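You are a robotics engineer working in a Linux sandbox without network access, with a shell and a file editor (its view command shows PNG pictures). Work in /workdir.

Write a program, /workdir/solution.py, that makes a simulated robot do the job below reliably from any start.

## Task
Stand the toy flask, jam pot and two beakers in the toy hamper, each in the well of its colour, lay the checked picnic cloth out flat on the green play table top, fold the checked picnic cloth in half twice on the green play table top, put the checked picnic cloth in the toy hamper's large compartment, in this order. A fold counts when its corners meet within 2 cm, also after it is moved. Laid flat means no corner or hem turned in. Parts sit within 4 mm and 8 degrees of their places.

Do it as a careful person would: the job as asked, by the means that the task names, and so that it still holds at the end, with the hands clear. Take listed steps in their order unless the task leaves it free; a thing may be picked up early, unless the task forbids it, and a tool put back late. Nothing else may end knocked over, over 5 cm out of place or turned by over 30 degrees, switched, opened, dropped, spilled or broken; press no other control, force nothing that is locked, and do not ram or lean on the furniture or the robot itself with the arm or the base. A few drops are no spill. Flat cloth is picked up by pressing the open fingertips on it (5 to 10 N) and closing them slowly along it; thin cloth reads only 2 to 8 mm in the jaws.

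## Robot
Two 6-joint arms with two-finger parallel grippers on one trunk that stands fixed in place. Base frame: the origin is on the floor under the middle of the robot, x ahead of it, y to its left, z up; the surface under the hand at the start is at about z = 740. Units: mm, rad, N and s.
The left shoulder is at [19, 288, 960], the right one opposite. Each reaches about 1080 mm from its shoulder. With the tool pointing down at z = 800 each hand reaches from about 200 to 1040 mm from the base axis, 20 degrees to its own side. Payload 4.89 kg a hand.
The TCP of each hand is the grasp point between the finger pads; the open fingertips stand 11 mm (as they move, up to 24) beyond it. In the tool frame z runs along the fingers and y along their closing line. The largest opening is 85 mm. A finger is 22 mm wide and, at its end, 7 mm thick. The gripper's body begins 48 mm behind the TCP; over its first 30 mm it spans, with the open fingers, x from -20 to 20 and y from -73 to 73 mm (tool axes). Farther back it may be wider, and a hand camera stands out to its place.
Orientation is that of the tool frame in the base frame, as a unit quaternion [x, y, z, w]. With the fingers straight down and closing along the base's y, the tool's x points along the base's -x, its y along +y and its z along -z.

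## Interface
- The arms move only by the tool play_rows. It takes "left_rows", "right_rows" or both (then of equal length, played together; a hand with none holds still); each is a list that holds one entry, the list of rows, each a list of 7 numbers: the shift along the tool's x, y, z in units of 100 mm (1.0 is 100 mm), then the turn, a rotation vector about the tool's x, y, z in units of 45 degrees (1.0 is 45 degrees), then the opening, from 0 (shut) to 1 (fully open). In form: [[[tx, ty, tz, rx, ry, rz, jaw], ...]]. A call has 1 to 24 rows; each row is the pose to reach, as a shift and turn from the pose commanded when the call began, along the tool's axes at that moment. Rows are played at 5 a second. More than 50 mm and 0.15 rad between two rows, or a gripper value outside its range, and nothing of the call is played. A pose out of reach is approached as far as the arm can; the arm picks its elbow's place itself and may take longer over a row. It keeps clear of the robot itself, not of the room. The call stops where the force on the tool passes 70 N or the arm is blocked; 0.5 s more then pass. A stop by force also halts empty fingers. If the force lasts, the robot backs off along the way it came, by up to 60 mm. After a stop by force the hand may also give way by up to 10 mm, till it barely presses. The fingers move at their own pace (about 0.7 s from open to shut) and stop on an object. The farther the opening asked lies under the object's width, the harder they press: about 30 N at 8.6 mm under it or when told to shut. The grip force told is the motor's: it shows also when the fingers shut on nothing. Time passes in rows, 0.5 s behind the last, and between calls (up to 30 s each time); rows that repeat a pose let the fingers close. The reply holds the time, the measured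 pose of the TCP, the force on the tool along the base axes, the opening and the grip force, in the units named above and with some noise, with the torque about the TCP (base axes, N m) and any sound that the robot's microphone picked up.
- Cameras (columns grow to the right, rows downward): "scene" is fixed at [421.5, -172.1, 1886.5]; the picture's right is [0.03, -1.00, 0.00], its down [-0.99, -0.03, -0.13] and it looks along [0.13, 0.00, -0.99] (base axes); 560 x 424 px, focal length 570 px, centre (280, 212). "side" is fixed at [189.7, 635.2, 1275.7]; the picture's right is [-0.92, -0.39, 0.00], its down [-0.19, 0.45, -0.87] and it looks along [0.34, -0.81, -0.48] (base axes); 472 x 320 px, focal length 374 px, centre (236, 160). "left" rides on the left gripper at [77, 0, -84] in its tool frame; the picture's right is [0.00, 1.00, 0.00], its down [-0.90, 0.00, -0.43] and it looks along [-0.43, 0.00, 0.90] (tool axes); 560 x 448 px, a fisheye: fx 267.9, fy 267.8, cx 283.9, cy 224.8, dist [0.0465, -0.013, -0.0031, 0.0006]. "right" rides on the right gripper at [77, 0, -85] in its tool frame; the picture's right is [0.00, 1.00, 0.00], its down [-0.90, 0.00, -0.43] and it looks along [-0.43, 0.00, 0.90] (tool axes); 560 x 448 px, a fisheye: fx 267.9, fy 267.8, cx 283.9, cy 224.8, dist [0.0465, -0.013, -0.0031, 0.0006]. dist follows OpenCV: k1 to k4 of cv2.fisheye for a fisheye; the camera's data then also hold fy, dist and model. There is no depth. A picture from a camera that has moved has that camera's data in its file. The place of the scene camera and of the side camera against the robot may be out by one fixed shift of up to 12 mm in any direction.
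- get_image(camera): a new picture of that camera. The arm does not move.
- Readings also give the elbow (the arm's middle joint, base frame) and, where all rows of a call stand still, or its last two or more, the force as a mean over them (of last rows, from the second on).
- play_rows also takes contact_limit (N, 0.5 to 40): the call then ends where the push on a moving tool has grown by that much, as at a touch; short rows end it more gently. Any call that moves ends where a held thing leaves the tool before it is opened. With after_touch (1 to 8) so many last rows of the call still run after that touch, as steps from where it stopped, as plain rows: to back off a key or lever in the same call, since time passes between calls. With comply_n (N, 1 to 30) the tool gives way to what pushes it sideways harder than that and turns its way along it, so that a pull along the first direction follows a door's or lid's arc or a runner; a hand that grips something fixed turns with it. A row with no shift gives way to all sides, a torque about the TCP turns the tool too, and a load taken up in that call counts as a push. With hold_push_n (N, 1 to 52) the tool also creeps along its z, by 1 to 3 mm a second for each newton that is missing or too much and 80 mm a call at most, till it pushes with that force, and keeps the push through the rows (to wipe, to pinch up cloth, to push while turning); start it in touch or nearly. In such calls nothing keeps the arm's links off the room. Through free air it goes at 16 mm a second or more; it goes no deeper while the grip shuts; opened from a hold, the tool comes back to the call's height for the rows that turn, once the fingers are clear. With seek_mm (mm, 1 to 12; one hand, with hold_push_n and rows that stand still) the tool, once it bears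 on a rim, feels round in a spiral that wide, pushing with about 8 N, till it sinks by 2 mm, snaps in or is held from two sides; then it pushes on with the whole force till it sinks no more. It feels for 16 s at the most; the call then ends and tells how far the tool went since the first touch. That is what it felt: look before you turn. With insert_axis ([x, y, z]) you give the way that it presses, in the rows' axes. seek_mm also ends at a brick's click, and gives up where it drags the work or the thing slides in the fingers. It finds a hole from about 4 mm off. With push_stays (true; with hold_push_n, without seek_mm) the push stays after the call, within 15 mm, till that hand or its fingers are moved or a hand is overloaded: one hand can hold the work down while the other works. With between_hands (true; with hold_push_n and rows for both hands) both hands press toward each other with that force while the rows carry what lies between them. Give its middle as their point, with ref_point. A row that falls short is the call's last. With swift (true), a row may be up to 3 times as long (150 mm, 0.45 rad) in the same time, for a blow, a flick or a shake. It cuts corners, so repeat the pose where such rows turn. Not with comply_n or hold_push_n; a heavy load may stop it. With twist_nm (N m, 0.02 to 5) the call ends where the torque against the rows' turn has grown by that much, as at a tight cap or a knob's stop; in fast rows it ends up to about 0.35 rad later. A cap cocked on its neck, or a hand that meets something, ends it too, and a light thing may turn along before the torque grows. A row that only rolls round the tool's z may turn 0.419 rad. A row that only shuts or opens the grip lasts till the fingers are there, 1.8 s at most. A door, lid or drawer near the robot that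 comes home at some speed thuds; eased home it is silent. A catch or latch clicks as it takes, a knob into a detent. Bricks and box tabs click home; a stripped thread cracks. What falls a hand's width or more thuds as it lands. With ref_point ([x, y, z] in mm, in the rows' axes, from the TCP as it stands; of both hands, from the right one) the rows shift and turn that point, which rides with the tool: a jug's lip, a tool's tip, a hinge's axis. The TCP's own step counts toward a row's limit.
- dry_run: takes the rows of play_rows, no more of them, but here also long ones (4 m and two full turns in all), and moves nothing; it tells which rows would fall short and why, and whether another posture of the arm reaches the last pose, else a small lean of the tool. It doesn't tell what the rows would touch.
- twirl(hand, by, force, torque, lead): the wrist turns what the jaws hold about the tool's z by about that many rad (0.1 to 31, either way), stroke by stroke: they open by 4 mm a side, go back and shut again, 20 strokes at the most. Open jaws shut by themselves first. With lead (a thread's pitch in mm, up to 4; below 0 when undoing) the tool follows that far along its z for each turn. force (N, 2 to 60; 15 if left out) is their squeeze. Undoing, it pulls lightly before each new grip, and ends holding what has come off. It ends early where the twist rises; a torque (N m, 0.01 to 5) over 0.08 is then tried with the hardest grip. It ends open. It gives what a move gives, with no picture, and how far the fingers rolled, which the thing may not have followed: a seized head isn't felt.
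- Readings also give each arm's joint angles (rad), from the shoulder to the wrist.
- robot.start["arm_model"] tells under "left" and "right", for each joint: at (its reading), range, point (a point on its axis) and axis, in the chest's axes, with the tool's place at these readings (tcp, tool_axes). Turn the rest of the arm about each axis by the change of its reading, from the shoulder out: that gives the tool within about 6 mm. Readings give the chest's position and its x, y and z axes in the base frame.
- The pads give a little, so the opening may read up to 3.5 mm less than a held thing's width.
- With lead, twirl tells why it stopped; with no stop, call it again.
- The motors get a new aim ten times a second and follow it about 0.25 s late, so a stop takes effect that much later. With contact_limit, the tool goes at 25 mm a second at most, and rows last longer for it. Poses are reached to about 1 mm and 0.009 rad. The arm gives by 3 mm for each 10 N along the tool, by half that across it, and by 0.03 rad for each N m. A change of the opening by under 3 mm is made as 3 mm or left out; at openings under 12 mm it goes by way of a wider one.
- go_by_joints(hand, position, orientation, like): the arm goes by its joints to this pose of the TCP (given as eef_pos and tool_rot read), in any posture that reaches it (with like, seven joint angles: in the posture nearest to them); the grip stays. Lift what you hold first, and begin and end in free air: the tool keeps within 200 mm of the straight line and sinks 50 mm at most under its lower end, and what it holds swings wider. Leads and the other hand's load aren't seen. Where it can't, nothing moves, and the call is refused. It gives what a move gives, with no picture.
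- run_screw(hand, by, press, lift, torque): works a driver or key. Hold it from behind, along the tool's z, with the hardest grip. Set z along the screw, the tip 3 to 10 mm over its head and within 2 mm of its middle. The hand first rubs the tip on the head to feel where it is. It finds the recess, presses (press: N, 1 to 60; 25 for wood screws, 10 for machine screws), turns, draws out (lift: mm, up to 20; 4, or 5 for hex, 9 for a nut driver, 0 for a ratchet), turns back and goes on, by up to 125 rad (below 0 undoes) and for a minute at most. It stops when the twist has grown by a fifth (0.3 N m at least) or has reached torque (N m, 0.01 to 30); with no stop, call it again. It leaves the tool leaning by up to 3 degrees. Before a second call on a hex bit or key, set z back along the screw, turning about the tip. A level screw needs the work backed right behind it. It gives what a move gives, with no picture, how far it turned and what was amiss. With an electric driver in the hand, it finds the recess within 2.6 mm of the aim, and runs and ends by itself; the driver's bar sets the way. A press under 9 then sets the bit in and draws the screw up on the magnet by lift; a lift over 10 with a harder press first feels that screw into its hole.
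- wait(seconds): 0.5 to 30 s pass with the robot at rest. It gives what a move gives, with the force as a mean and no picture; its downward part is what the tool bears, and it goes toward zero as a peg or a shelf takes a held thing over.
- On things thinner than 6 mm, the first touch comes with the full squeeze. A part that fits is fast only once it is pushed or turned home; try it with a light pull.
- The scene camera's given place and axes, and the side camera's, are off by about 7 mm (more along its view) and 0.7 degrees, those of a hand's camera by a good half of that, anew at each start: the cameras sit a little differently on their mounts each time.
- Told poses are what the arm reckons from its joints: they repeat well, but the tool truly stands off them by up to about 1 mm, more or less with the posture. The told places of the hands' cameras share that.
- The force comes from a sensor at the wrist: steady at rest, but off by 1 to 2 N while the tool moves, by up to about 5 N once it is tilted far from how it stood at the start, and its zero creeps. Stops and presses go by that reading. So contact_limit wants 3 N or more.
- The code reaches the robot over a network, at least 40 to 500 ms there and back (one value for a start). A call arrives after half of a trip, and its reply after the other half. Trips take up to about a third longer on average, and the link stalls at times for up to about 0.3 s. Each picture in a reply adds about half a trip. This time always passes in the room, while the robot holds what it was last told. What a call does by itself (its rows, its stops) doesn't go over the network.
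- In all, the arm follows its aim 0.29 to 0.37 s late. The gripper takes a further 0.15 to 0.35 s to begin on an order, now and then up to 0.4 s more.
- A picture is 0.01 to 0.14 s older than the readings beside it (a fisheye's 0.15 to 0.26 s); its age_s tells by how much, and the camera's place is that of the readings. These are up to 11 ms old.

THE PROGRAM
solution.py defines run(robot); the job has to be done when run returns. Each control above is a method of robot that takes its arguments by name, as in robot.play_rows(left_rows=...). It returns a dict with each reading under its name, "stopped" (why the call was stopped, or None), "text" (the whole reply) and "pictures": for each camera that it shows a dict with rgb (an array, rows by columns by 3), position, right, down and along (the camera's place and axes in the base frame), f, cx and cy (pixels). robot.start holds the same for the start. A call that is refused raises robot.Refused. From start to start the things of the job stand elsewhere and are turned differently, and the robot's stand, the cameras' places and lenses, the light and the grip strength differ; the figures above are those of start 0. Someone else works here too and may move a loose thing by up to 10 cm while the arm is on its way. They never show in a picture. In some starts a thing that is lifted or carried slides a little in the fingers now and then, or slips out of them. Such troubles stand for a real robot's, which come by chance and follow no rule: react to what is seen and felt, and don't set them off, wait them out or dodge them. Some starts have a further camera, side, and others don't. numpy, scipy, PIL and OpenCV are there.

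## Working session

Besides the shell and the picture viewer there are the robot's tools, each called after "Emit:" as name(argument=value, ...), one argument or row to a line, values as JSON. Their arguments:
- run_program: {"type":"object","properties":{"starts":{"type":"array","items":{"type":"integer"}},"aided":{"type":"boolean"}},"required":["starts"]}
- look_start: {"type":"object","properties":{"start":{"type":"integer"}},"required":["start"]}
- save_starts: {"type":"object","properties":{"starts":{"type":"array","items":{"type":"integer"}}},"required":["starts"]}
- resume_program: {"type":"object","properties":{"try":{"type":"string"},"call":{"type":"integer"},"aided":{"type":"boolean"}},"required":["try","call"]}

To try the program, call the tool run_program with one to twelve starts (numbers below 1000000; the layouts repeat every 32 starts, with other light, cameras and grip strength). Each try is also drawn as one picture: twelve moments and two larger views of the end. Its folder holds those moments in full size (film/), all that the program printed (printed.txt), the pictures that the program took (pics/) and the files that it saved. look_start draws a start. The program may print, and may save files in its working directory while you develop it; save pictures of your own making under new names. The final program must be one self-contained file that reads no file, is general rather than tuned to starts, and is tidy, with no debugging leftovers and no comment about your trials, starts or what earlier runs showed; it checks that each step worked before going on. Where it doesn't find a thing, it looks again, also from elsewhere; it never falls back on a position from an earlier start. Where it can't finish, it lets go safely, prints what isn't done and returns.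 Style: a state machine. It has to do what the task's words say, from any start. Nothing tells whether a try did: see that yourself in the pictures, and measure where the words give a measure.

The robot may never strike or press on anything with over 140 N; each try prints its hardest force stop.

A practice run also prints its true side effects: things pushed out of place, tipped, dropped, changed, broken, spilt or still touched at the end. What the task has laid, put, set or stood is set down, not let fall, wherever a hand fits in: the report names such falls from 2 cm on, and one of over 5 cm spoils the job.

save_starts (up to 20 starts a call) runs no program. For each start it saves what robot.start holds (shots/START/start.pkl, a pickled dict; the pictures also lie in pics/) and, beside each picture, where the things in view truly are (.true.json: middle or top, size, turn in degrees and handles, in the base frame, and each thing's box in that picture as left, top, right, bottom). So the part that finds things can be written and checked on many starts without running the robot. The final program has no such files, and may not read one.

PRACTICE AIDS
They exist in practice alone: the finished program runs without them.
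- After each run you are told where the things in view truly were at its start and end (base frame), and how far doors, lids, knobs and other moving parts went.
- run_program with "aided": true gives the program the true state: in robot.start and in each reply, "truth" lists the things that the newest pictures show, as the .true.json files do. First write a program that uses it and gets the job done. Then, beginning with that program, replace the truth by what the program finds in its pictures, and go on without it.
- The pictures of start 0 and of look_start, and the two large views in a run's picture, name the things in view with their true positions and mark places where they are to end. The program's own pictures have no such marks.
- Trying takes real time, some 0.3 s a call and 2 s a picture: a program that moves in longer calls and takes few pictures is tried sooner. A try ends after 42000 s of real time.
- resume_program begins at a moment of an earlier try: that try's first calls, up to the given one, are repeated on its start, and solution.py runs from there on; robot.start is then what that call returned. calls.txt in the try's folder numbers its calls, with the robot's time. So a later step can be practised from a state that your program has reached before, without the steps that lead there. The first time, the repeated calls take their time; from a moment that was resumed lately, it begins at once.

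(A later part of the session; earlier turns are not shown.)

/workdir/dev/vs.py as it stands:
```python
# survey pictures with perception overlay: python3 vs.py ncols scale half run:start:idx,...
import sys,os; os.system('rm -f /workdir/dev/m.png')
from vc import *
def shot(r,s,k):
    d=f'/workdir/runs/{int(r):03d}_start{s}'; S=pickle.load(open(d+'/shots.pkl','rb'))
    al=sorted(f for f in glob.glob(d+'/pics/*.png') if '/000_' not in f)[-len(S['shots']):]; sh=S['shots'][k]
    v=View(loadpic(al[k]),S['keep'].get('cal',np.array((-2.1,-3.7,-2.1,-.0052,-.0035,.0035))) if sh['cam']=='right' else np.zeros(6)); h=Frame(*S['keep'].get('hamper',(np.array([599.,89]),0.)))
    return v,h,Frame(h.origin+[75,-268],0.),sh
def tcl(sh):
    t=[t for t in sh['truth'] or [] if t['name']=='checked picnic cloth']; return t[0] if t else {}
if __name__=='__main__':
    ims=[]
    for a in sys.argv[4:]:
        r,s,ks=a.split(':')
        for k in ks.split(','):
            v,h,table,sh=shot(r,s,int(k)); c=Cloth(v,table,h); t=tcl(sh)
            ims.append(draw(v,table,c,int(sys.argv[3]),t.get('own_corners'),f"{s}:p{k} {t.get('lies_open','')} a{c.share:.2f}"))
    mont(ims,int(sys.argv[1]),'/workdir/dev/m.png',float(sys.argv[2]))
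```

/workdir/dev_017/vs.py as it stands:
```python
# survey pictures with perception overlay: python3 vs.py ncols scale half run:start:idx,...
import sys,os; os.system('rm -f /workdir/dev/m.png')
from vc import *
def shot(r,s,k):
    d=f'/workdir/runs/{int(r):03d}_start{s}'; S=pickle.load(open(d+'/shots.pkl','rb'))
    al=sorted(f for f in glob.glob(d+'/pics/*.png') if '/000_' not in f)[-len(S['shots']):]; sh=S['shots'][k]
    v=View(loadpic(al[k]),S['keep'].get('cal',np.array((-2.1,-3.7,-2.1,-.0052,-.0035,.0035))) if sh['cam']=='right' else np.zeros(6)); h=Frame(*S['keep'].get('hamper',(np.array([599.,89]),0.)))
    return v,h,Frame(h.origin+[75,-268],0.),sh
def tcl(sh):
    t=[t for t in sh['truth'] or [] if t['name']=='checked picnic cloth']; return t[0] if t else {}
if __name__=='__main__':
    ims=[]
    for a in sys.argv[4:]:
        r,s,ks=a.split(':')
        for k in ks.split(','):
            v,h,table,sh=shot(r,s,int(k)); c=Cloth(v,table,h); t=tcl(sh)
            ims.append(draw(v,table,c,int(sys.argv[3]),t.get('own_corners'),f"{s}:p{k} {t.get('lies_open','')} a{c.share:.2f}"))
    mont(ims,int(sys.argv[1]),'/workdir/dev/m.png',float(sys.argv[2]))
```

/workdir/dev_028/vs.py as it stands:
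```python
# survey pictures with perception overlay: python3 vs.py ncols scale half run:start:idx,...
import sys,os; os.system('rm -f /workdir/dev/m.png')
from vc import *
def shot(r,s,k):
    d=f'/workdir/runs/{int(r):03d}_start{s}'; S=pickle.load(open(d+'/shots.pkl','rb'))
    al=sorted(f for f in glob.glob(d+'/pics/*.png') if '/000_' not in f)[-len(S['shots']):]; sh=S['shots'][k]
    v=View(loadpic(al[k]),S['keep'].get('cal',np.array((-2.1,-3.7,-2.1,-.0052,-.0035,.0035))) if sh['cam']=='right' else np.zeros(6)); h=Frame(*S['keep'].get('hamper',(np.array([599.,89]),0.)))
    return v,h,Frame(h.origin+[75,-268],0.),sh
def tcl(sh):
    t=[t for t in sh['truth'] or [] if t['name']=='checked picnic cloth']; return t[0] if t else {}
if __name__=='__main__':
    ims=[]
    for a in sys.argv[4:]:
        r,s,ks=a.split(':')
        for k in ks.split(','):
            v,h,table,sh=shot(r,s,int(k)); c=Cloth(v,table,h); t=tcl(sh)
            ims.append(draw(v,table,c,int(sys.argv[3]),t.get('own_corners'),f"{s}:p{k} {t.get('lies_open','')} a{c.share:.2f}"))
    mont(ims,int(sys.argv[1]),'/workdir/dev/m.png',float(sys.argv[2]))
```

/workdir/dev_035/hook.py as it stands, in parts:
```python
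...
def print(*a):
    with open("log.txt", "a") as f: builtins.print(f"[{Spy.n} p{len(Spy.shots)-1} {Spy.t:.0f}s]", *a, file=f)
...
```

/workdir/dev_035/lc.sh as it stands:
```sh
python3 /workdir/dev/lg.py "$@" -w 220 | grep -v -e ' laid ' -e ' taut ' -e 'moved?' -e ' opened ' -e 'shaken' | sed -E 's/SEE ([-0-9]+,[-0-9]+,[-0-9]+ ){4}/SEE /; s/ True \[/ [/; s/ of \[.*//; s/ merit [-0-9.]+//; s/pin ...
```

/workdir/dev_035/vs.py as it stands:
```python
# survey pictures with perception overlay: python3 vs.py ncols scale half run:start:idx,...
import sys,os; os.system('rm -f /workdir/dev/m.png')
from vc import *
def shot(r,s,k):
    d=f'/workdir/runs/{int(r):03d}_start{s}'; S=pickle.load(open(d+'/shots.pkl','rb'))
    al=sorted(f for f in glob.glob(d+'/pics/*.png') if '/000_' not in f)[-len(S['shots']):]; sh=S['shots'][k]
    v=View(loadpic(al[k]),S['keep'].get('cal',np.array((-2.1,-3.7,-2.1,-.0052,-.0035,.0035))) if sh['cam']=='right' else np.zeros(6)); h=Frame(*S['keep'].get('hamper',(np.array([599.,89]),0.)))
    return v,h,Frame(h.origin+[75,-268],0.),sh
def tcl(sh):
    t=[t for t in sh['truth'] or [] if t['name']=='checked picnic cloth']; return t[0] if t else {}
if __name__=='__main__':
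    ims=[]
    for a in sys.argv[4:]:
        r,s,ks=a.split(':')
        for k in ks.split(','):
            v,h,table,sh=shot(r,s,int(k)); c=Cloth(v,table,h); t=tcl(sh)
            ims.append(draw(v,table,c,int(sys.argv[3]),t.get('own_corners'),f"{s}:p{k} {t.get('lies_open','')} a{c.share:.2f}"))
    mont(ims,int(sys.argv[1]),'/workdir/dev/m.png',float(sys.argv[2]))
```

```bash
cd /workdir/dev; python3 flat.py 037 0.985 | sed -E 's/\| ear( +-?[0-9]+){4}/|/' | cut -c1-140
```

```text
 1 p36 0.96 top10 in  -7  -1  -3  -4 z   0   4   1   1 | box  10   3   3   5 sd 292 290 293 288 st 297 294 294 294 u 9
 1 p40 0.94 top10 in -12   1  -2  -8 z  -9   4   1   1 | box   5   4   3   6 sd 289 292 291 274 st 295 295 294 291 u 7
 1 p43 0.97 top11 in  -6   0  -2  -3 z   1   3   1   4 | box   2   3   2   4 sd 292 291 294 283 st 296 296 295 293 u 4
12 p47 0.96 top11 in  -9  -4  -2   1 z   1   3   1   3 | box   8   7   3   3 sd 292 291 297 277 st 295 295 298 289 u 8
12 p49 0.96 top 9 in -10  -2  -1   1 z   1   3   1   3 | box   4   6   2   1 sd 290 290 295 284 st 295 296 297 288 u 7
12 p52 0.94 top13 in  -7  -1   2   3 z   2   1   5  10 | box   7   5   2   2 sd 296 277 295 285 st 298 278 298 291 u 6
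12 p54 0.97 top10 in  -8  -2   1   3 z   2   1   4  10 | box   3   7   3   1 sd 295 298 295 279 st 297 297 296 288 u 6
12 p56 0.98 top 7 in -12  -2   3  -4 z   2   1   5   1 | box   4   6   1   9 sd 295 294 295 287 st 297 297 293 289 u 8
12 p69 0.96 top12 in -11  -3   0  -2 z   1   1   1   2 | box  12   4  12   5 sd 286 297 292 286 st 291 295 294 293 u12
14 p44 0.96 top15 in  -6  -2  15   2 z   3   3   1   6 | box   6   4  35   0 sd 282 287 294 297 st 292 260 261 294 u35
14 p67 0.95 top13 in   1   1  -1  -2 z  11   9   4   2 | box  17   2   6   9 sd 292 279 297 292 st 287 276 293 293 u16
14 p68 0.96 top12 in   0  -3  -1  -2 z  11   7   5   2 | box  16   1   5   9 sd 292 290 296 290 st 287 296 293 294 u16
15 p56 0.97 top12 in  -9   2  -1 -17 z  -2   1   1   1 | box   6   1   2   9 sd 286 292 282 295 st 288 297 288 296 u 9
15 p64 0.94 top14 in  -1   1  -1  -1 z   1   1   1   1 | box   4   2   5  17 sd 290 288 286 293 st 297 297 289 282 u16
15 p66 0.95 top17 in   1  -2   0  -1 z   5   4   1   1 | box  16   3   3  11 sd 285 290 296 295 st 295 291 299 293 u15
15 p67 0.96 top18 in  -1  -5   0   0 z   1   2   1   1 | box  14   5   3   8 sd 288 289 294 296 st 296 291 299 295 u14
16 p61 0.96 top 9 in -12  -4   2   1 z   0   1   5   1 | box   6  -1  -3   2 sd 290 279 295 287 st 297 291 297 287 u 5
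16 p63 0.97 top 8 in -12  -8   2   1 z   0   1   3   1 | box   4   1  -1   3 sd 290 286 295 282 st 297 288 298 287 u 4
16 p66 0.95 top15 in -10   5   0  -9 z   4   1   1   1 | box   7   9   5  11 sd 286 284 295 297 st 290 279 298 296 u11
16 p68 0.96 top12 in -11   2   1  -9 z   4   1   1   1 | box   6   7   7  11 sd 284 291 292 295 st 290 282 297 296 u10
16 p70 0.95 top12 in -10   7   0  -9 z   4   1   1   1 | box   4   2   6  10 sd 287 284 292 293 st 287 282 297 294 u10
 2 p56 0.95 top10 in  -2  -3  -1   2 z   1   1   1   6 | box   5   7   5  -1 sd 294 291 289 283 st 296 297 297 295 u 6
20 p44 0.96 top13 in  -1  -3   4  -2 z   1   8  10   1 | box   7   3  17   8 sd 295 291 295 281 st 287 296 295 297 u17
20 p45 0.97 top11 in  -1  -4   4  -3 z   1   8  10   2 | box   7   4  16   8 sd 295 290 295 287 st 287 297 295 297 u15
20 p49 0.93 top12 in  -1  -1   0  -1 z   1   4   8   2 | box   6   0  -1   4 sd 291 287 292 276 st 296 292 296 294 u 6
20 p54 0.97 top12 in -13  -1   1   3 z   1   1   8  12 | box   9   2   2   1 sd 291 283 292 287 st 298 293 297 288 u 8
20 p59 0.93 top24 in   0   0   1   4 z   2   5   7   1 | box   5   5   8  30 sd 297 294 280 290 st 296 297 258 262 u30
24 p38 0.96 top15 in  -8   0  -2  -1 z   1   1   1   3 | box   1   7  20   3 sd 299 280 290 287 st 297 284 274 289 u20
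24 p39 0.97 top14 in  -8  -4  -1   0 z   1   1   1   3 | box   1   6  19   0 sd 301 286 285 285 st 298 286 274 288 u18
24 p41 0.98 top 9 in  -4  -1   0  -1 z   1   1   9   1 | box   4   3  -3   1 sd 293 289 293 295 st 298 298 297 295 u 4
30 p44 0.97 top13 in   0   2   7   0 z   1  13   0   2 | box   7   4  12   3 sd 292 299 293 284 st 297 297 295 296 u11
30 p48 0.94 top12 in  -1   0  -2  -1 z   1  12   1   1 | box   8   3  -1   8 sd 296 288 284 284 st 297 298 297 295 u 9
 4 p44 0.94 top25 in  -3  -2  13   1 z   1   1  25   7 | box   5   2   8   4 sd 288 290 285 289 st 296 297 295 292 u 7
 5 p37 0.98 top19 in  -4   0   1  -4 z  19   1   1   1 | box   3   0   9   5 sd 281 296 291 292 st 288 294 296 294 u 9
 5 p39 0.98 top18 in  -6   0   0  -3 z  18   1   1   1 | box   0   3   9   4 sd 284 297 291 290 st 288 295 294 294 u 8
 5 p42 0.96 top16 in  -8  -4   0   0 z  16   1   1   1 | box   9   3   3   4 sd 295 283 291 295 st 296 276 296 289 u 9
 5 p44 0.98 top16 in  -8  -3   1  -1 z  16   1   1   1 | box   6   2   2   4 sd 296 295 294 289 st 297 295 296 288 u 6
 5 p47 0.96 top17 in  -5   0   6  -4 z   1   1  17   1 | box   5   3   6   4 sd 292 293 276 293 st 293 295 296 295 u18
 5 p48 0.97 top10 in  -5   0   2  -3 z   1   1  10   1 | box   3   2   5   3 sd 290 292 284 294 st 293 296 298 295 u16
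 5 p50 0.94 top21 in  -4  -9   2   0 z   0   1   1   1 | box   8  10   7   3 sd 303 282 273 296 st 296 291 267 292 u14
 9 p49 0.97 top14 in  -4  20  -2  -4 z   1   7   1   1 | box  12  22   0   4 sd 297 282 290 295 st 275 279 292 289 u22
 9 p50 0.98 top14 in  -3  19  -2  -5 z   1   7   1   1 | box   8  24   1   3 sd 297 295 290 288 st 276 279 292 287 u23
 9 p55 0.96 top19 in -10   8  -1  -2 z  -5  19   1   2 | box   8   8   1   6 sd 288 283 290 289 st 295 295 296 287 u 8
 9 p58 0.96 top19 in   8  -1  -1  -3 z  19   1   2   1 | box   7   2   7   2 sd 289 287 298 285 st 296 295 296 291 u 7
```

```bash
cd /workdir/dev; python3 vs.py 3 1.45 175 037:12:56,037:16:63,037:20:54,037:5:44,037:15:56,037:20:45 && python3 -c "
from PIL import Image; print(Image.open('m.png').size)"; cat vs.py | head -40
```

```text
# survey pictures with perception overlay: python3 vs.py ncols scale half run:start:idx,...
import sys,os; os.system('rm -f /workdir/dev/m.png')
from vc import *
def shot(r,s,k):
    d=f'/workdir/runs/{int(r):03d}_start{s}'; S=pickle.load(open(d+'/shots.pkl','rb'))
    al=sorted(f for f in glob.glob(d+'/pics/*.png') if '/000_' not in f)[-len(S['shots']):]; sh=S['shots'][k]
    v=View(loadpic(al[k]),S['keep'].get('cal',np.array((-2.1,-3.7,-2.1,-.0052,-.0035,.0035))) if sh['cam']=='right' else np.zeros(6)); h=Frame(*S['keep'].get('hamper',(np.array([599.,89]),0.)))
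    return v,h,Frame(h.origin+[75,-268],0.),sh
def tcl(sh):
    t=[t for t in sh['truth'] or [] if t['name']=='checked picnic cloth']; return t[0] if t else {}
if __name__=='__main__':
    ims=[]
    for a in sys.argv[4:]:
        r,s,ks=a.split(':')
        for k in ks.split(','):
            v,h,table,sh=shot(r,s,int(k)); c=Cloth(v,table,h); t=tcl(sh)
            ims.append(draw(v,table,c,int(sys.argv[3]),t.get('own_corners'),f"{s}:p{k} {t.get('lies_open','')} a{c.share:.2f}"))
    mont(ims,int(sys.argv[1]),'/workdir/dev/m.png',float(sys.argv[2]))Traceback (most recent call last):
  File "/workdir/dev/vs.py", line 14, in <module>
    r,s,ks=a.split(':')
    ^^^^^^
ValueError: too many values to unpack (expected 3)
```

View /workdir/dev/m.png

```text
The path /workdir/dev/m.png does not exist. Please provide a valid path.
```

```bash
cd /workdir/dev; python3 vs.py 3 1.45 190 037:12:56 037:16:63 037:20:54 037:5:44 037:15:56 037:20:45 && python3 -c "
from PIL import Image; print(Image.open('m.png').size)"
```

```text
(1657, 1105)
```

View /workdir/dev/m.png

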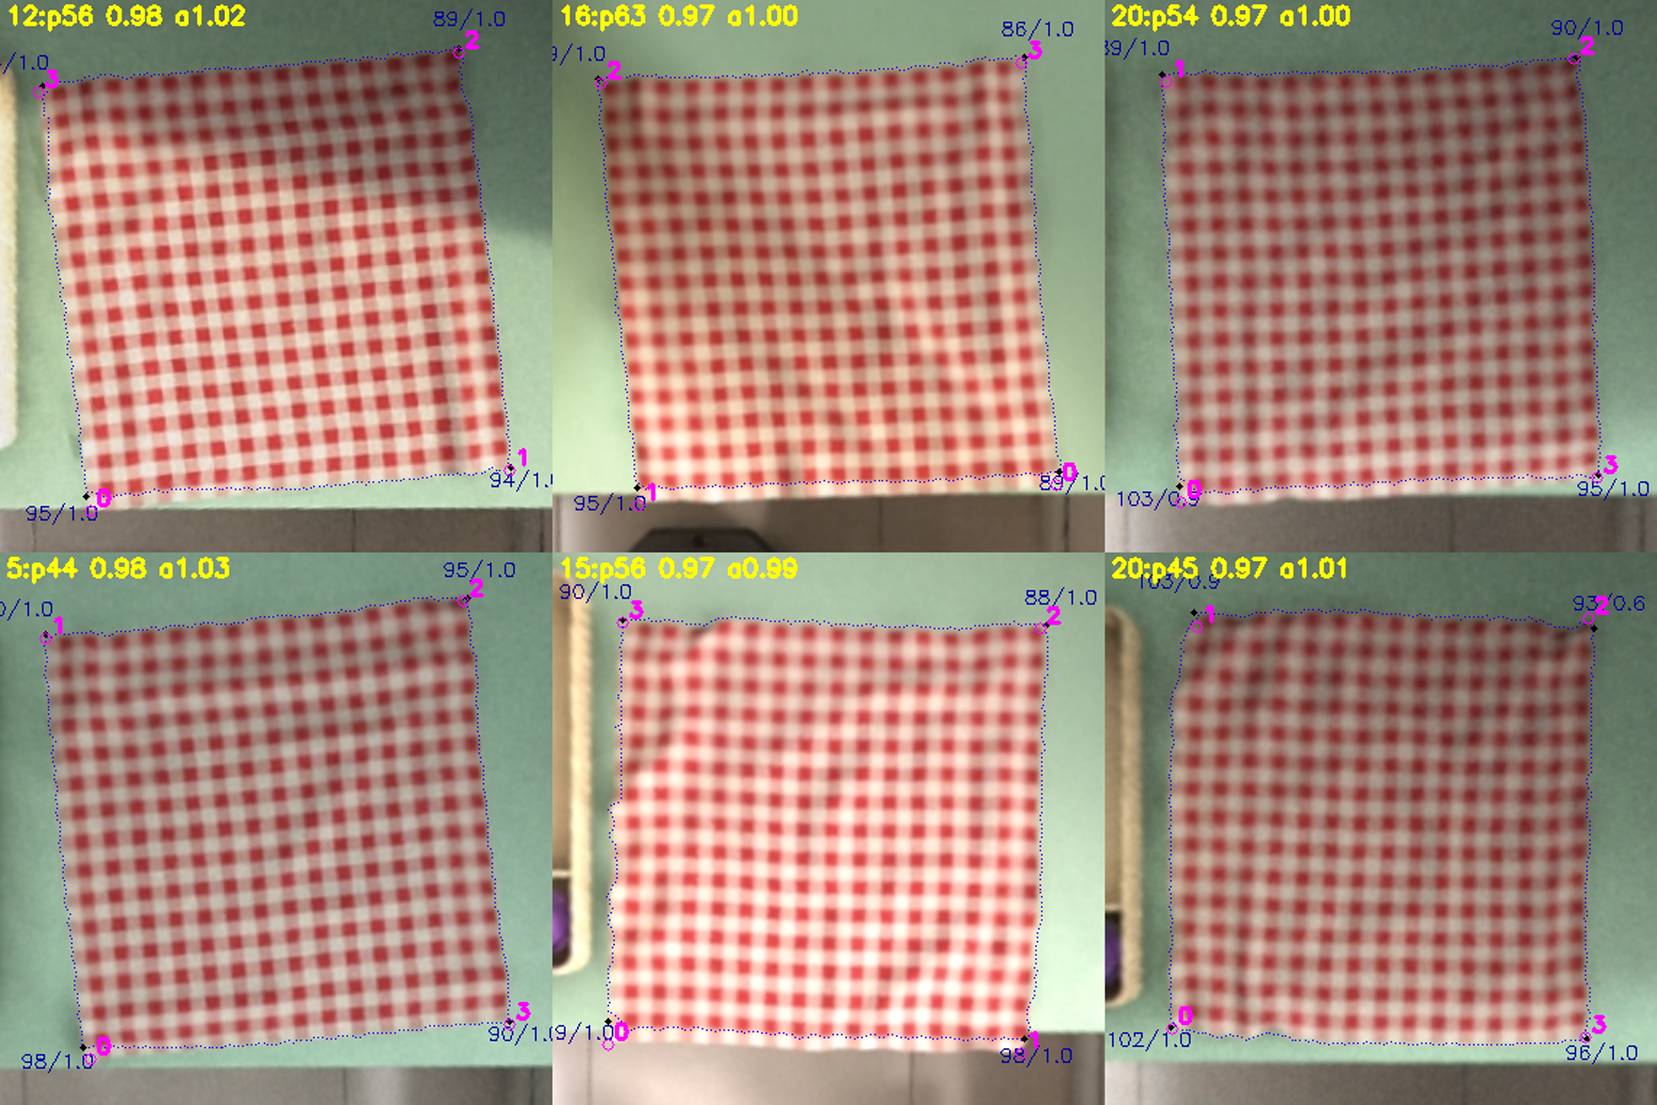

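```bash
cd /workdir; for s in 24 2 4 9 30; do echo "--- $s"; sed -n '/== FOLD_ONCE/,$p' runs/037_start$s/log.txt | grep -v -e "in well" -e hamper -e "==" -e " slide " -e pinched -e "plan cost" | sed -E 's/^\[[0-9]+ //; s/; the commanded.*//; s/ True//' | cut -c1-170 | head -42; done
```

```text
--- 24
p43 385s] SEE 488,-559,5 485,-265,2 485,-265,1 494,-562,1 open 0.49 top 13 share 0.54 [300. 152. 292. 148.] unev 4.2
p43 385s] edge [ 320. -385.] overhang [-162.  -162.7] None
p45 407s] SEE 628,-443,5 334,-444,1 336,-441,1 632,-437,1 open 0.53 top 11 share 0.53 [299. 148. 296. 149.] unev 7.3
p45 407s] edge [ 322.7 -385. ] overhang [-6.8 -7.4] None
p47 425s] SEE 603,-443,5 310,-444,-5 312,-442,-5 606,-437,1 open 0.53 top 11 share 0.53 False [147. 298. 150. 297.] unev 11.0
p48 427s] SEE 603,-443,5 310,-444,-5 312,-442,-5 606,-437,1 open 0.53 top 11 share 0.53 [148. 297. 151. 299.] unev 10.2
p48 427s] edge [ 322.3 -385. ] overhang [17.  17.8] [296.2 298.9]
p49 440s] felt left x 323.4 off 1.9 [-1.6, -0.8, -1.3]
p49 444s] felt right x 323.3 off 0.8 [-1.0, -0.3, -1.6]
p51 447s]   under [50.5, 50.2] 603,-443,5 310,-444,-5 312,-442,-5 606,-437,1 open 0.53 top 11
p51 449s]   ! 38.3 38.0 ['the left forearm leant on something, up to 25 N', 'stopped in row 4 (left hand): the arm was blocked (forearm on something outside)
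p51 449s] While trying to fold the cloth in half again: stopped in row 4 (left hand): the arm was blocked (forearm on something outside)
p52 459s] SEE 603,-443,5 311,-444,-5 312,-441,-5 606,-437,1 open 0.53 top 11 share 0.53 [147. 297. 150. 297.] unev 10.2
p52 459s] edge [ 322.9 -385. ] overhang [18.9 15.3] None
p52 459s] edge [ 322.9 -385. ] overhang [18.9 15.3] None
p54 478s] SEE 631,-443,6 338,-445,1 340,-442,1 634,-437,1 open 0.52 top 12 share 0.53 [148. 296. 151. 296.] unev 4.4
p54 478s] edge [ 322.7 -385. ] overhang [-10.  -12.4] None
p56 497s] SEE 600,-446,5 309,-443,-6 312,-441,-6 604,-440,1 open 0.52 top 11 share 0.53 False [295. 151. 297. 148.] unev 11.3
p57 498s] SEE 600,-446,5 309,-443,-6 312,-441,-6 604,-440,1 open 0.52 top 11 share 0.53 [297. 152. 297. 148.] unev 10.9
p57 498s] edge [ 322.3 -385. ] overhang [17.9 17.4] [295.9 296.4]
p58 512s] felt left x 323.6 off 2.1 [-2.0, -0.5, -0.7]
p58 515s] felt right x 323.4 off 1.0 [-1.3, 0.5, -1.0]
p60 518s]   under [50.5, 50.5] 600,-446,5 310,-442,-6 312,-441,-6 604,-440,1 open 0.52 top 11
p60 520s]   ! 38.3 38.3 ['the left forearm leant on something, up to 24 N', 'stopped in row 4 (left hand): the arm was blocked (forearm on something outside)
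p60 520s] While trying to fold the cloth in half again: stopped in row 4 (left hand): the arm was blocked (forearm on something outside)
p60 521s]   ! 44.6 44.6 ['the left forearm leant on something, up to 8 N']
p61 530s] SEE 600,-446,5 310,-443,-6 312,-441,-6 604,-440,1 open 0.52 top 11 share 0.53 [295. 151. 296. 148.] unev 10.8
p61 530s] edge [ 322.8 -385. ] overhang [18.7 16.6] None
p61 530s] edge [ 322.8 -385. ] overhang [18.7 16.6] None
p63 549s] SEE 630,-457,5 340,-459,1 342,-458,1 634,-452,1 open 0.52 top 11 share 0.53 [149. 293. 150. 296.] unev 4.3
p63 549s] edge [ 323.1 -385. ] overhang [-10.9 -14.3] None
p65 568s] SEE 598,-461,5 309,-456,-7 311,-455,-7 602,-455,1 open 0.52 top 12 share 0.52 False [294. 151. 295. 148.] unev 11.4
p66 570s] SEE 598,-461,5 309,-456,-7 311,-455,-7 602,-455,1 open 0.52 top 12 share 0.53 [294. 151. 296. 148.] unev 11.5
p66 570s] edge [ 322.3 -385. ] overhang [18.6 16.9] [295.9 293.1]
p67 583s] felt left x 323.6 off 2.0 [-1.8, -0.8, -1.3]
p67 587s] felt right x 324.4 off 1.8 [-0.7, 1.0, -1.1]
p69 590s]   under [50.5, 50.5] 598,-461,5 309,-455,-7 311,-455,-7 602,-455,1 open 0.52 top 12
p69 592s]   ! 13.9 13.2 ['the left forearm leant on something, up to 62 N', 'stopped in row 7 (left hand): the arm was blocked
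p69 592s] While trying to fold the cloth in half again: stopped in row 7 (left hand): the arm was blocked
p70 603s] SEE 598,-461,5 311,-455,-7 312,-454,-7 602,-455,1 open 0.52 top 12 share 0.52 [293. 151. 295. 148.] unev 12.1
p70 603s] edge [ 322.2 -385. ] overhang [18.3 16.9] None
p70 603s] edge [ 322.2 -385. ] overhang [18.3 16.9] None
--- 2
p58 558s] SEE 566,-363,2 566,-356,1 566,-64,1 563,-73,1 open 0.51 top 10 share 0.53 [150. 294. 145. 303.] unev 6.8
p58 558s] edge [ 325. -185.] overhang [-239.6 -235.4] None
p60 582s] SEE 337,-114,3 344,-114,1 637,-112,1 627,-110,2 open 0.53 top 10 share 0.53 [148. 299. 144. 303.] unev 4.9
p60 582s] edge [ 325.1 -185. ] overhang [-10.5 -14.8] None
p62 599s] SEE 308,-109,2 315,-110,0 608,-117,1 598,-115,2 open 0.51 top 9 share 0.51 [289. 145. 295. 148.] unev 10.2
p62 599s] edge [ 325.5 -185. ] overhang [18.8 19.3] [302.8 298.8]
p63 612s] While trying to fold the cloth in half again: a finger has come down on the table's edge
p64 622s] SEE 308,-109,2 315,-110,0 608,-117,1 598,-115,2 open 0.51 top 9 share 0.51 [289. 145. 294. 148.] unev 10.3
p64 622s] edge [ 325.6 -185. ] overhang [18.7 19.5] [302.8 298.8]
p65 635s] While trying to fold the cloth in half again: a finger has come down on the table's edge
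p66 645s] SEE 308,-109,2 315,-110,0 608,-117,1 598,-115,2 open 0.51 top 9 share 0.51 [290. 146. 294. 147.] unev 9.2
p66 645s] edge [ 325.3 -185. ] overhang [18.4 19.2] [302.8 298.8]
p67 658s] While trying to fold the cloth in half again: a finger has come down on the table's edge
p68 668s] SEE 308,-109,2 315,-110,0 608,-117,1 598,-115,2 open 0.51 top 9 share 0.51 [290. 146. 294. 148.] unev 10.2
p68 668s] edge [ 325.1 -185. ] overhang [18.9 19.1] [302.8 298.8]
p69 681s] While trying to fold the cloth in half again: a finger has come down on the table's edge
p70 691s] SEE 308,-109,2 315,-110,0 608,-117,1 598,-115,2 open 0.51 top 9 share 0.51 [290. 145. 294. 147.] unev 9.9
p70 691s] edge [ 325.1 -185. ] overhang [18.5 19.3] [302.8 298.8]
p71 704s] While trying to fold the cloth in half again: a finger has come down on the table's edge
p72 714s] SEE 308,-109,2 315,-110,0 608,-117,1 598,-115,2 open 0.51 top 9 share 0.51 [289. 146. 295. 147.] unev 10.1
p72 714s] edge [ 325.2 -185. ] overhang [18.6 19.4] [302.8 298.8]
p72 718s] real 1728
--- 4
p46 382s] SEE 667,-351,1 668,-59,1 669,-44,1 676,-335,4 open 0.49 top 25 share 0.52 [132. 296. 155. 309.] unev 8.1
p46 382s] edge [ 625.7 -185. ] overhang [-36.8 -40.7] None
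p48 405s] SEE 943,-254,1 649,-257,1 635,-255,1 927,-250,3 open 0.5 top 22 share 0.53 [151. 308. 140. 299.] unev 7.8
p48 405s] edge [ 626.4 -185. ] overhang [-15.   -9.9] None
p50 422s] SEE 914,-249,1 622,-262,0 611,-260,-7 898,-246,3 open 0.5 top 22 share 0.53 [151. 307. 143. 298.] unev 10.7
p50 422s] edge [ 626.3 -185. ] overhang [18.3 19.2] [298.8 308.4]
p51 435s] felt left x 622.4 off -4.3 [-0.3, 3.7, -0.6]
p51 438s] felt right x 624.3 off -2.4 [1.2, -1.2, -1.0]
p53 441s]   under [50.4, 50.4] 914,-249,1 622,-262,0 611,-260,-7 898,-246,3 open 0.5 top 22
p55 446s]   shut [3.3, 2.1] 911,-248,1 622,-259,4 606,-255,2 895,-245,4 open 0.48 top 22
p56 451s] slid 0.44 [[-0.1, 1.6], [-2.9, 1.4]]
p56 451s] up 0 911,-249,1 730,-136,10 761,-246,130 895,-246,3 open 0.3 top 130
p58 457s]   down [2.4, 1.5] 914,-249,1 783,-134,15 903,-239,9 899,-248,2 open 0.26 top 31
p59 471s] SEE 913,-249,1 781,-135,14 908,-239,8 899,-248,3 open 0.27 top 29 share 0.27 [150. 150. 150. 151.] unev 11.6
p59 471s] edge [ 626.3 -185. ] overhang [-133.8 -138.1] None
p61 493s] SEE 655,-97,1 762,-232,14 652,-113,6 667,-101,3 open 0.26 top 26 share 0.27 [148. 151. 152. 151.] unev 13.3
p61 493s] edge [ 625.1 -185. ] overhang [-28.8  -8.9] None
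p63 503s] SEE 647,-104,1 761,-233,13 645,-120,5 660,-107,3 open 0.26 top 26 share 0.27 [145. 151. 152. 153.] unev 10.5
p63 503s] edge [ 625.4 -185. ] overhang [-19.7 -12.2] None
p65 516s] SEE 615,-107,-9 729,-232,14 610,-123,5 624,-109,2 open 0.26 top 26 share 0.26 [141. 151. 150. 151.] unev 11.3
p65 516s] edge [ 625.3 -185. ] overhang [17.  19.4] [152.3 144.9]
p67 529s] felt left x 622.4 off -3.3 [0.0, 4.0, -1.1]
p67 532s] felt right x 624.7 off -1.2 [1.5, -0.2, -1.4]
p69 536s]   under [50.4, 50.4] 615,-120,-9 729,-232,14 610,-124,11 624,-110,9 open 0.26 top 26
p71 540s]   shut [3.3, 3.9] 619,-129,1 728,-229,14 608,-121,8 623,-107,13 open 0.25 top 30
p73 555s]   down [2.4, 2.7] 770,138,13 878,33,21 761,145,26 779,155,28 open 0.25 top 37
p74 564s] END 764,149,4 878,33,21 751,142,16 773,158,16 open 0.26 top 33 [0.85, 0.85, 0.77, 0.97] share 0.26 [153. 141. 147. 154.] unev 13.1 [-2.5 -1.9]
p74 569s] real 1726
--- 9
p60 530s] SEE 574,-65,12 576,-358,1 570,-356,1 585,-80,21 open 0.5 top 21 share 0.53 [150. 294. 147. 296.] unev 5.0
p60 530s] edge [ 524.9 -185. ] overhang [-44.6 -45.8] None
p62 551s] SEE 539,-240,12 832,-242,1 830,-247,1 552,-231,21 open 0.51 top 21 share 0.53 [292. 149. 298. 148.] unev 4.0
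p62 551s] edge [ 525.1 -185. ] overhang [-14.5 -14.5] None
p64 567s] SEE 505,-240,8 800,-240,1 797,-246,1 517,-231,20 open 0.52 top 20 share 0.51 [283. 149. 289. 148.] unev 4.7
p64 567s] edge [ 525.6 -185. ] overhang [19.2 19.2] [297.5 292.2]
p65 580s] felt left x 521.9 off -4.5 [0.6, -1.4, 0.0]
p65 583s] felt right x 524.4 off -1.4 [-0.6, 0.2, 0.6]
p67 586s]   under [50.4, 50.4] 505,-240,8 800,-240,1 797,-246,1 517,-231,20 open 0.52 top 20
p69 590s]   shut [2.1, 6.6] 502,-240,7 798,-240,1 795,-246,1 519,-241,16 open 0.51 top 16
p70 595s] slid 0.50 [[0.0, 0.0], [0.0, 0.0]]
p70 595s] up 0 605,-116,19 798,-241,1 795,-246,1 651,-246,126 open 0.31 top 135
p72 600s]   down [2.1, 1.8] 707,-117,16 798,-241,1 796,-246,1 782,-240,23 open 0.25 top 38
p73 614s] SEE 710,-118,15 796,-241,1 796,-246,1 809,-237,1 open 0.26 top 35 share 0.26 [145. 148. 145. 150.] unev 8.0
p73 614s] edge [ 525.6 -185. ] overhang [-135.  -134.9] None
p75 635s] SEE 640,-242,16 542,-123,1 542,-117,1 531,-124,1 open 0.25 top 32 share 0.26 [147. 151. 150. 143.] unev 6.5
p75 635s] edge [ 524.5 -185. ] overhang [-12.8 -17. ] None
p77 646s] SEE 604,-243,17 512,-121,-5 512,-115,-4 508,-124,-16 open 0.25 top 33 share 0.25 [148. 139. 150. 140.] unev 8.6
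p77 646s] edge [ 524.6 -185. ] overhang [19.7 19.7] [143.4 151. ]
p79 659s] felt left x 522.0 off -3.3 [1.4, -0.8, 0.3]
p79 662s] felt right x 524.4 off -0.3 [-0.8, 0.5, 0.4]
p81 665s]   under [50.0, 50.4] 598,-239,19 512,-125,-6 511,-122,-3 503,-123,-5 open 0.25 top 32
p83 670s]   shut [2.4, 2.4] 588,-236,16 520,-128,9 506,-118,19 496,-118,20 open 0.24 top 32
p85 684s]   down [2.4, 2.4] 746,35,21 673,142,24 658,149,36 650,149,37 open 0.24 top 38
p86 693s] END 745,35,20 665,149,4 655,158,12 647,155,7 open 0.26 top 37 [0.88, 0.84, 0.74, 0.87] share 0.26 [145. 147. 146. 148.] unev 6.6 [-5.3  7.8]
p86 697s] real 2079
--- 30
p50 400s] SEE 559,-452,15 563,-458,11 557,-168,1 558,-164,1 open 0.5 top 15 share 0.53 [301. 150. 294. 147.] unev 6.0
p50 400s] edge [ 425. -285.] overhang [-129.1 -128.9] None
p52 421s] SEE 729,-355,14 734,-351,11 443,-356,1 439,-357,1 open 0.53 top 14 share 0.53 [299. 147. 297. 148.] unev 5.7
p52 421s] edge [ 424.6 -285. ] overhang [-12.6 -13.2] None
p54 438s] SEE 698,-355,14 703,-351,11 413,-356,-1 409,-356,-1 open 0.52 top 14 share 0.53 [148. 300. 149. 296.] unev 11.0
p54 438s] edge [ 424.7 -285. ] overhang [18.2 17.3] [296.9 299.4]
p55 451s] felt left x 421.6 off -2.4 [0.3, 0.8, 0.6]
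p55 454s] felt right x 424.5 off -0.6 [-1.6, -0.7, 1.5]
p57 457s]   under [50.0, 50.4] 698,-355,14 703,-351,11 413,-356,-1 409,-356,-1 open 0.52 top 14
p59 461s]   shut [1.6, 1.6] 696,-355,14 702,-352,11 410,-350,7 408,-355,12 open 0.52 top 14
p60 466s] slid 0.43 [[1.5, 6.0], [-1.5, 6.0]]
p60 466s] up 0 697,-355,14 702,-352,11 556,-345,127 557,-352,130 open 0.3 top 130
p62 471s]   down [1.6, 2.0] 699,-357,6 706,-353,7 698,-343,14 697,-349,20 open 0.25 top 24
p63 485s] SEE 698,-361,10 703,-357,9 699,-355,10 703,-359,10 open 0.26 top 13 share 0.27 [148. 148. 149. 151.] unev 3.1
p63 485s] edge [ 424.7 -285. ] overhang [-137.3 -131.9] None
p65 506s] SEE 442,-211,10 437,-215,9 443,-217,10 437,-213,10 open 0.26 top 13 share 0.27 [149. 148. 152. 145.] unev 3.5
p65 506s] edge [ 423.7 -285. ] overhang [-13.5 -13.6] None
p67 517s] SEE 409,-210,6 404,-216,4 411,-216,6 405,-213,5 open 0.27 top 12 share 0.26 [148. 142. 152. 146.] unev 6.7
p67 517s] edge [ 424.6 -285. ] overhang [17.7 18. ] [144.9 148.2]
p69 530s] felt left x 421.4 off -2.6 [0.5, 0.6, 0.7]
p69 534s] felt right x 425.1 off 0.7 [-1.6, -1.2, 0.6]
p71 537s]   under [50.4, 50.4] 410,-215,10 405,-220,7 411,-218,11 405,-215,11 open 0.26 top 15
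p73 540s]   shut [6.0, 5.2] 408,-218,11 403,-219,10 409,-223,9 404,-220,9 open 0.25 top 21
p75 555s]   down [2.8, 4.4] 559,44,29 554,44,28 561,41,25 556,42,27 open 0.24 top 33
p76 563s] END 554,51,14 551,50,13 558,44,13 551,49,14 open 0.26 top 17 [0.86, 0.89, 0.74, 0.9] share 0.25 [143. 148. 144. 144.] unev 4.3 [-7.1 -2.5]
p76 566s] real 1612
```

```bash
cd /workdir; grep -n "p63 \|p62 " runs/037_start2/log.txt | cut -c1-200; grep -n "p51 " runs/037_start24/log.txt | cut -c1-260; ls runs/037_start2 runs/037_start2/film; sed -n '236,246p' runs/037_start2/calls.txt | cut -c1-260
```

```text
108:[233 p62 599s] SEE 308,-109,2 315,-110,0 608,-117,1 598,-115,2 open 0.51 top 9 share 0.51 True [289. 145. 295. 148.] unev 10.2
109:[233 p62 599s] edge [ 325.5 -185. ] overhang [18.8 19.3] [302.8 298.8]
110:[233 p62 599s] == FOLD_TWICE
111:[238 p63 612s] While trying to fold the cloth in half again: a finger has come down on the table's edge
86:[187 p51 447s]   under [50.5, 50.2] 603,-443,5 310,-444,-5 312,-442,-5 606,-437,1 open 0.53 top 11
87:[188 p51 449s]   ! 38.3 38.0 ['the left forearm leant on something, up to 25 N', 'stopped in row 4 (left hand): the arm was blocked (forearm on something outside); the commanded pose is now th']
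88:[188 p51 449s] While trying to fold the cloth in half again: stopped in row 4 (left hand): the arm was blocked (forearm on something outside); the commanded pose is now the measured one
runs/037_start2:
calls.txt
film
film.png
log.txt
pics
printed.txt
shots.pkl
solution.py

runs/037_start2/film:
00_0s.png
01_32s.png
02_59s.png
03_95s.png
04_129s.png
05_174s.png
06_219s.png
07_279s.png
08_346s.png
09_479s.png
10_599s.png
11_718s.png
236 607.2 s get_image
237 609.9 s play_rows
238 611.7 s play_rows
239 617.4 s play_rows
240 619.2 s play_rows
241 621.7 s play_rows
242 622.0 s get_image
243 628.1 s play_rows
244 630.0 s play_rows
245 630.2 s get_image
246 632.9 s play_rows
```

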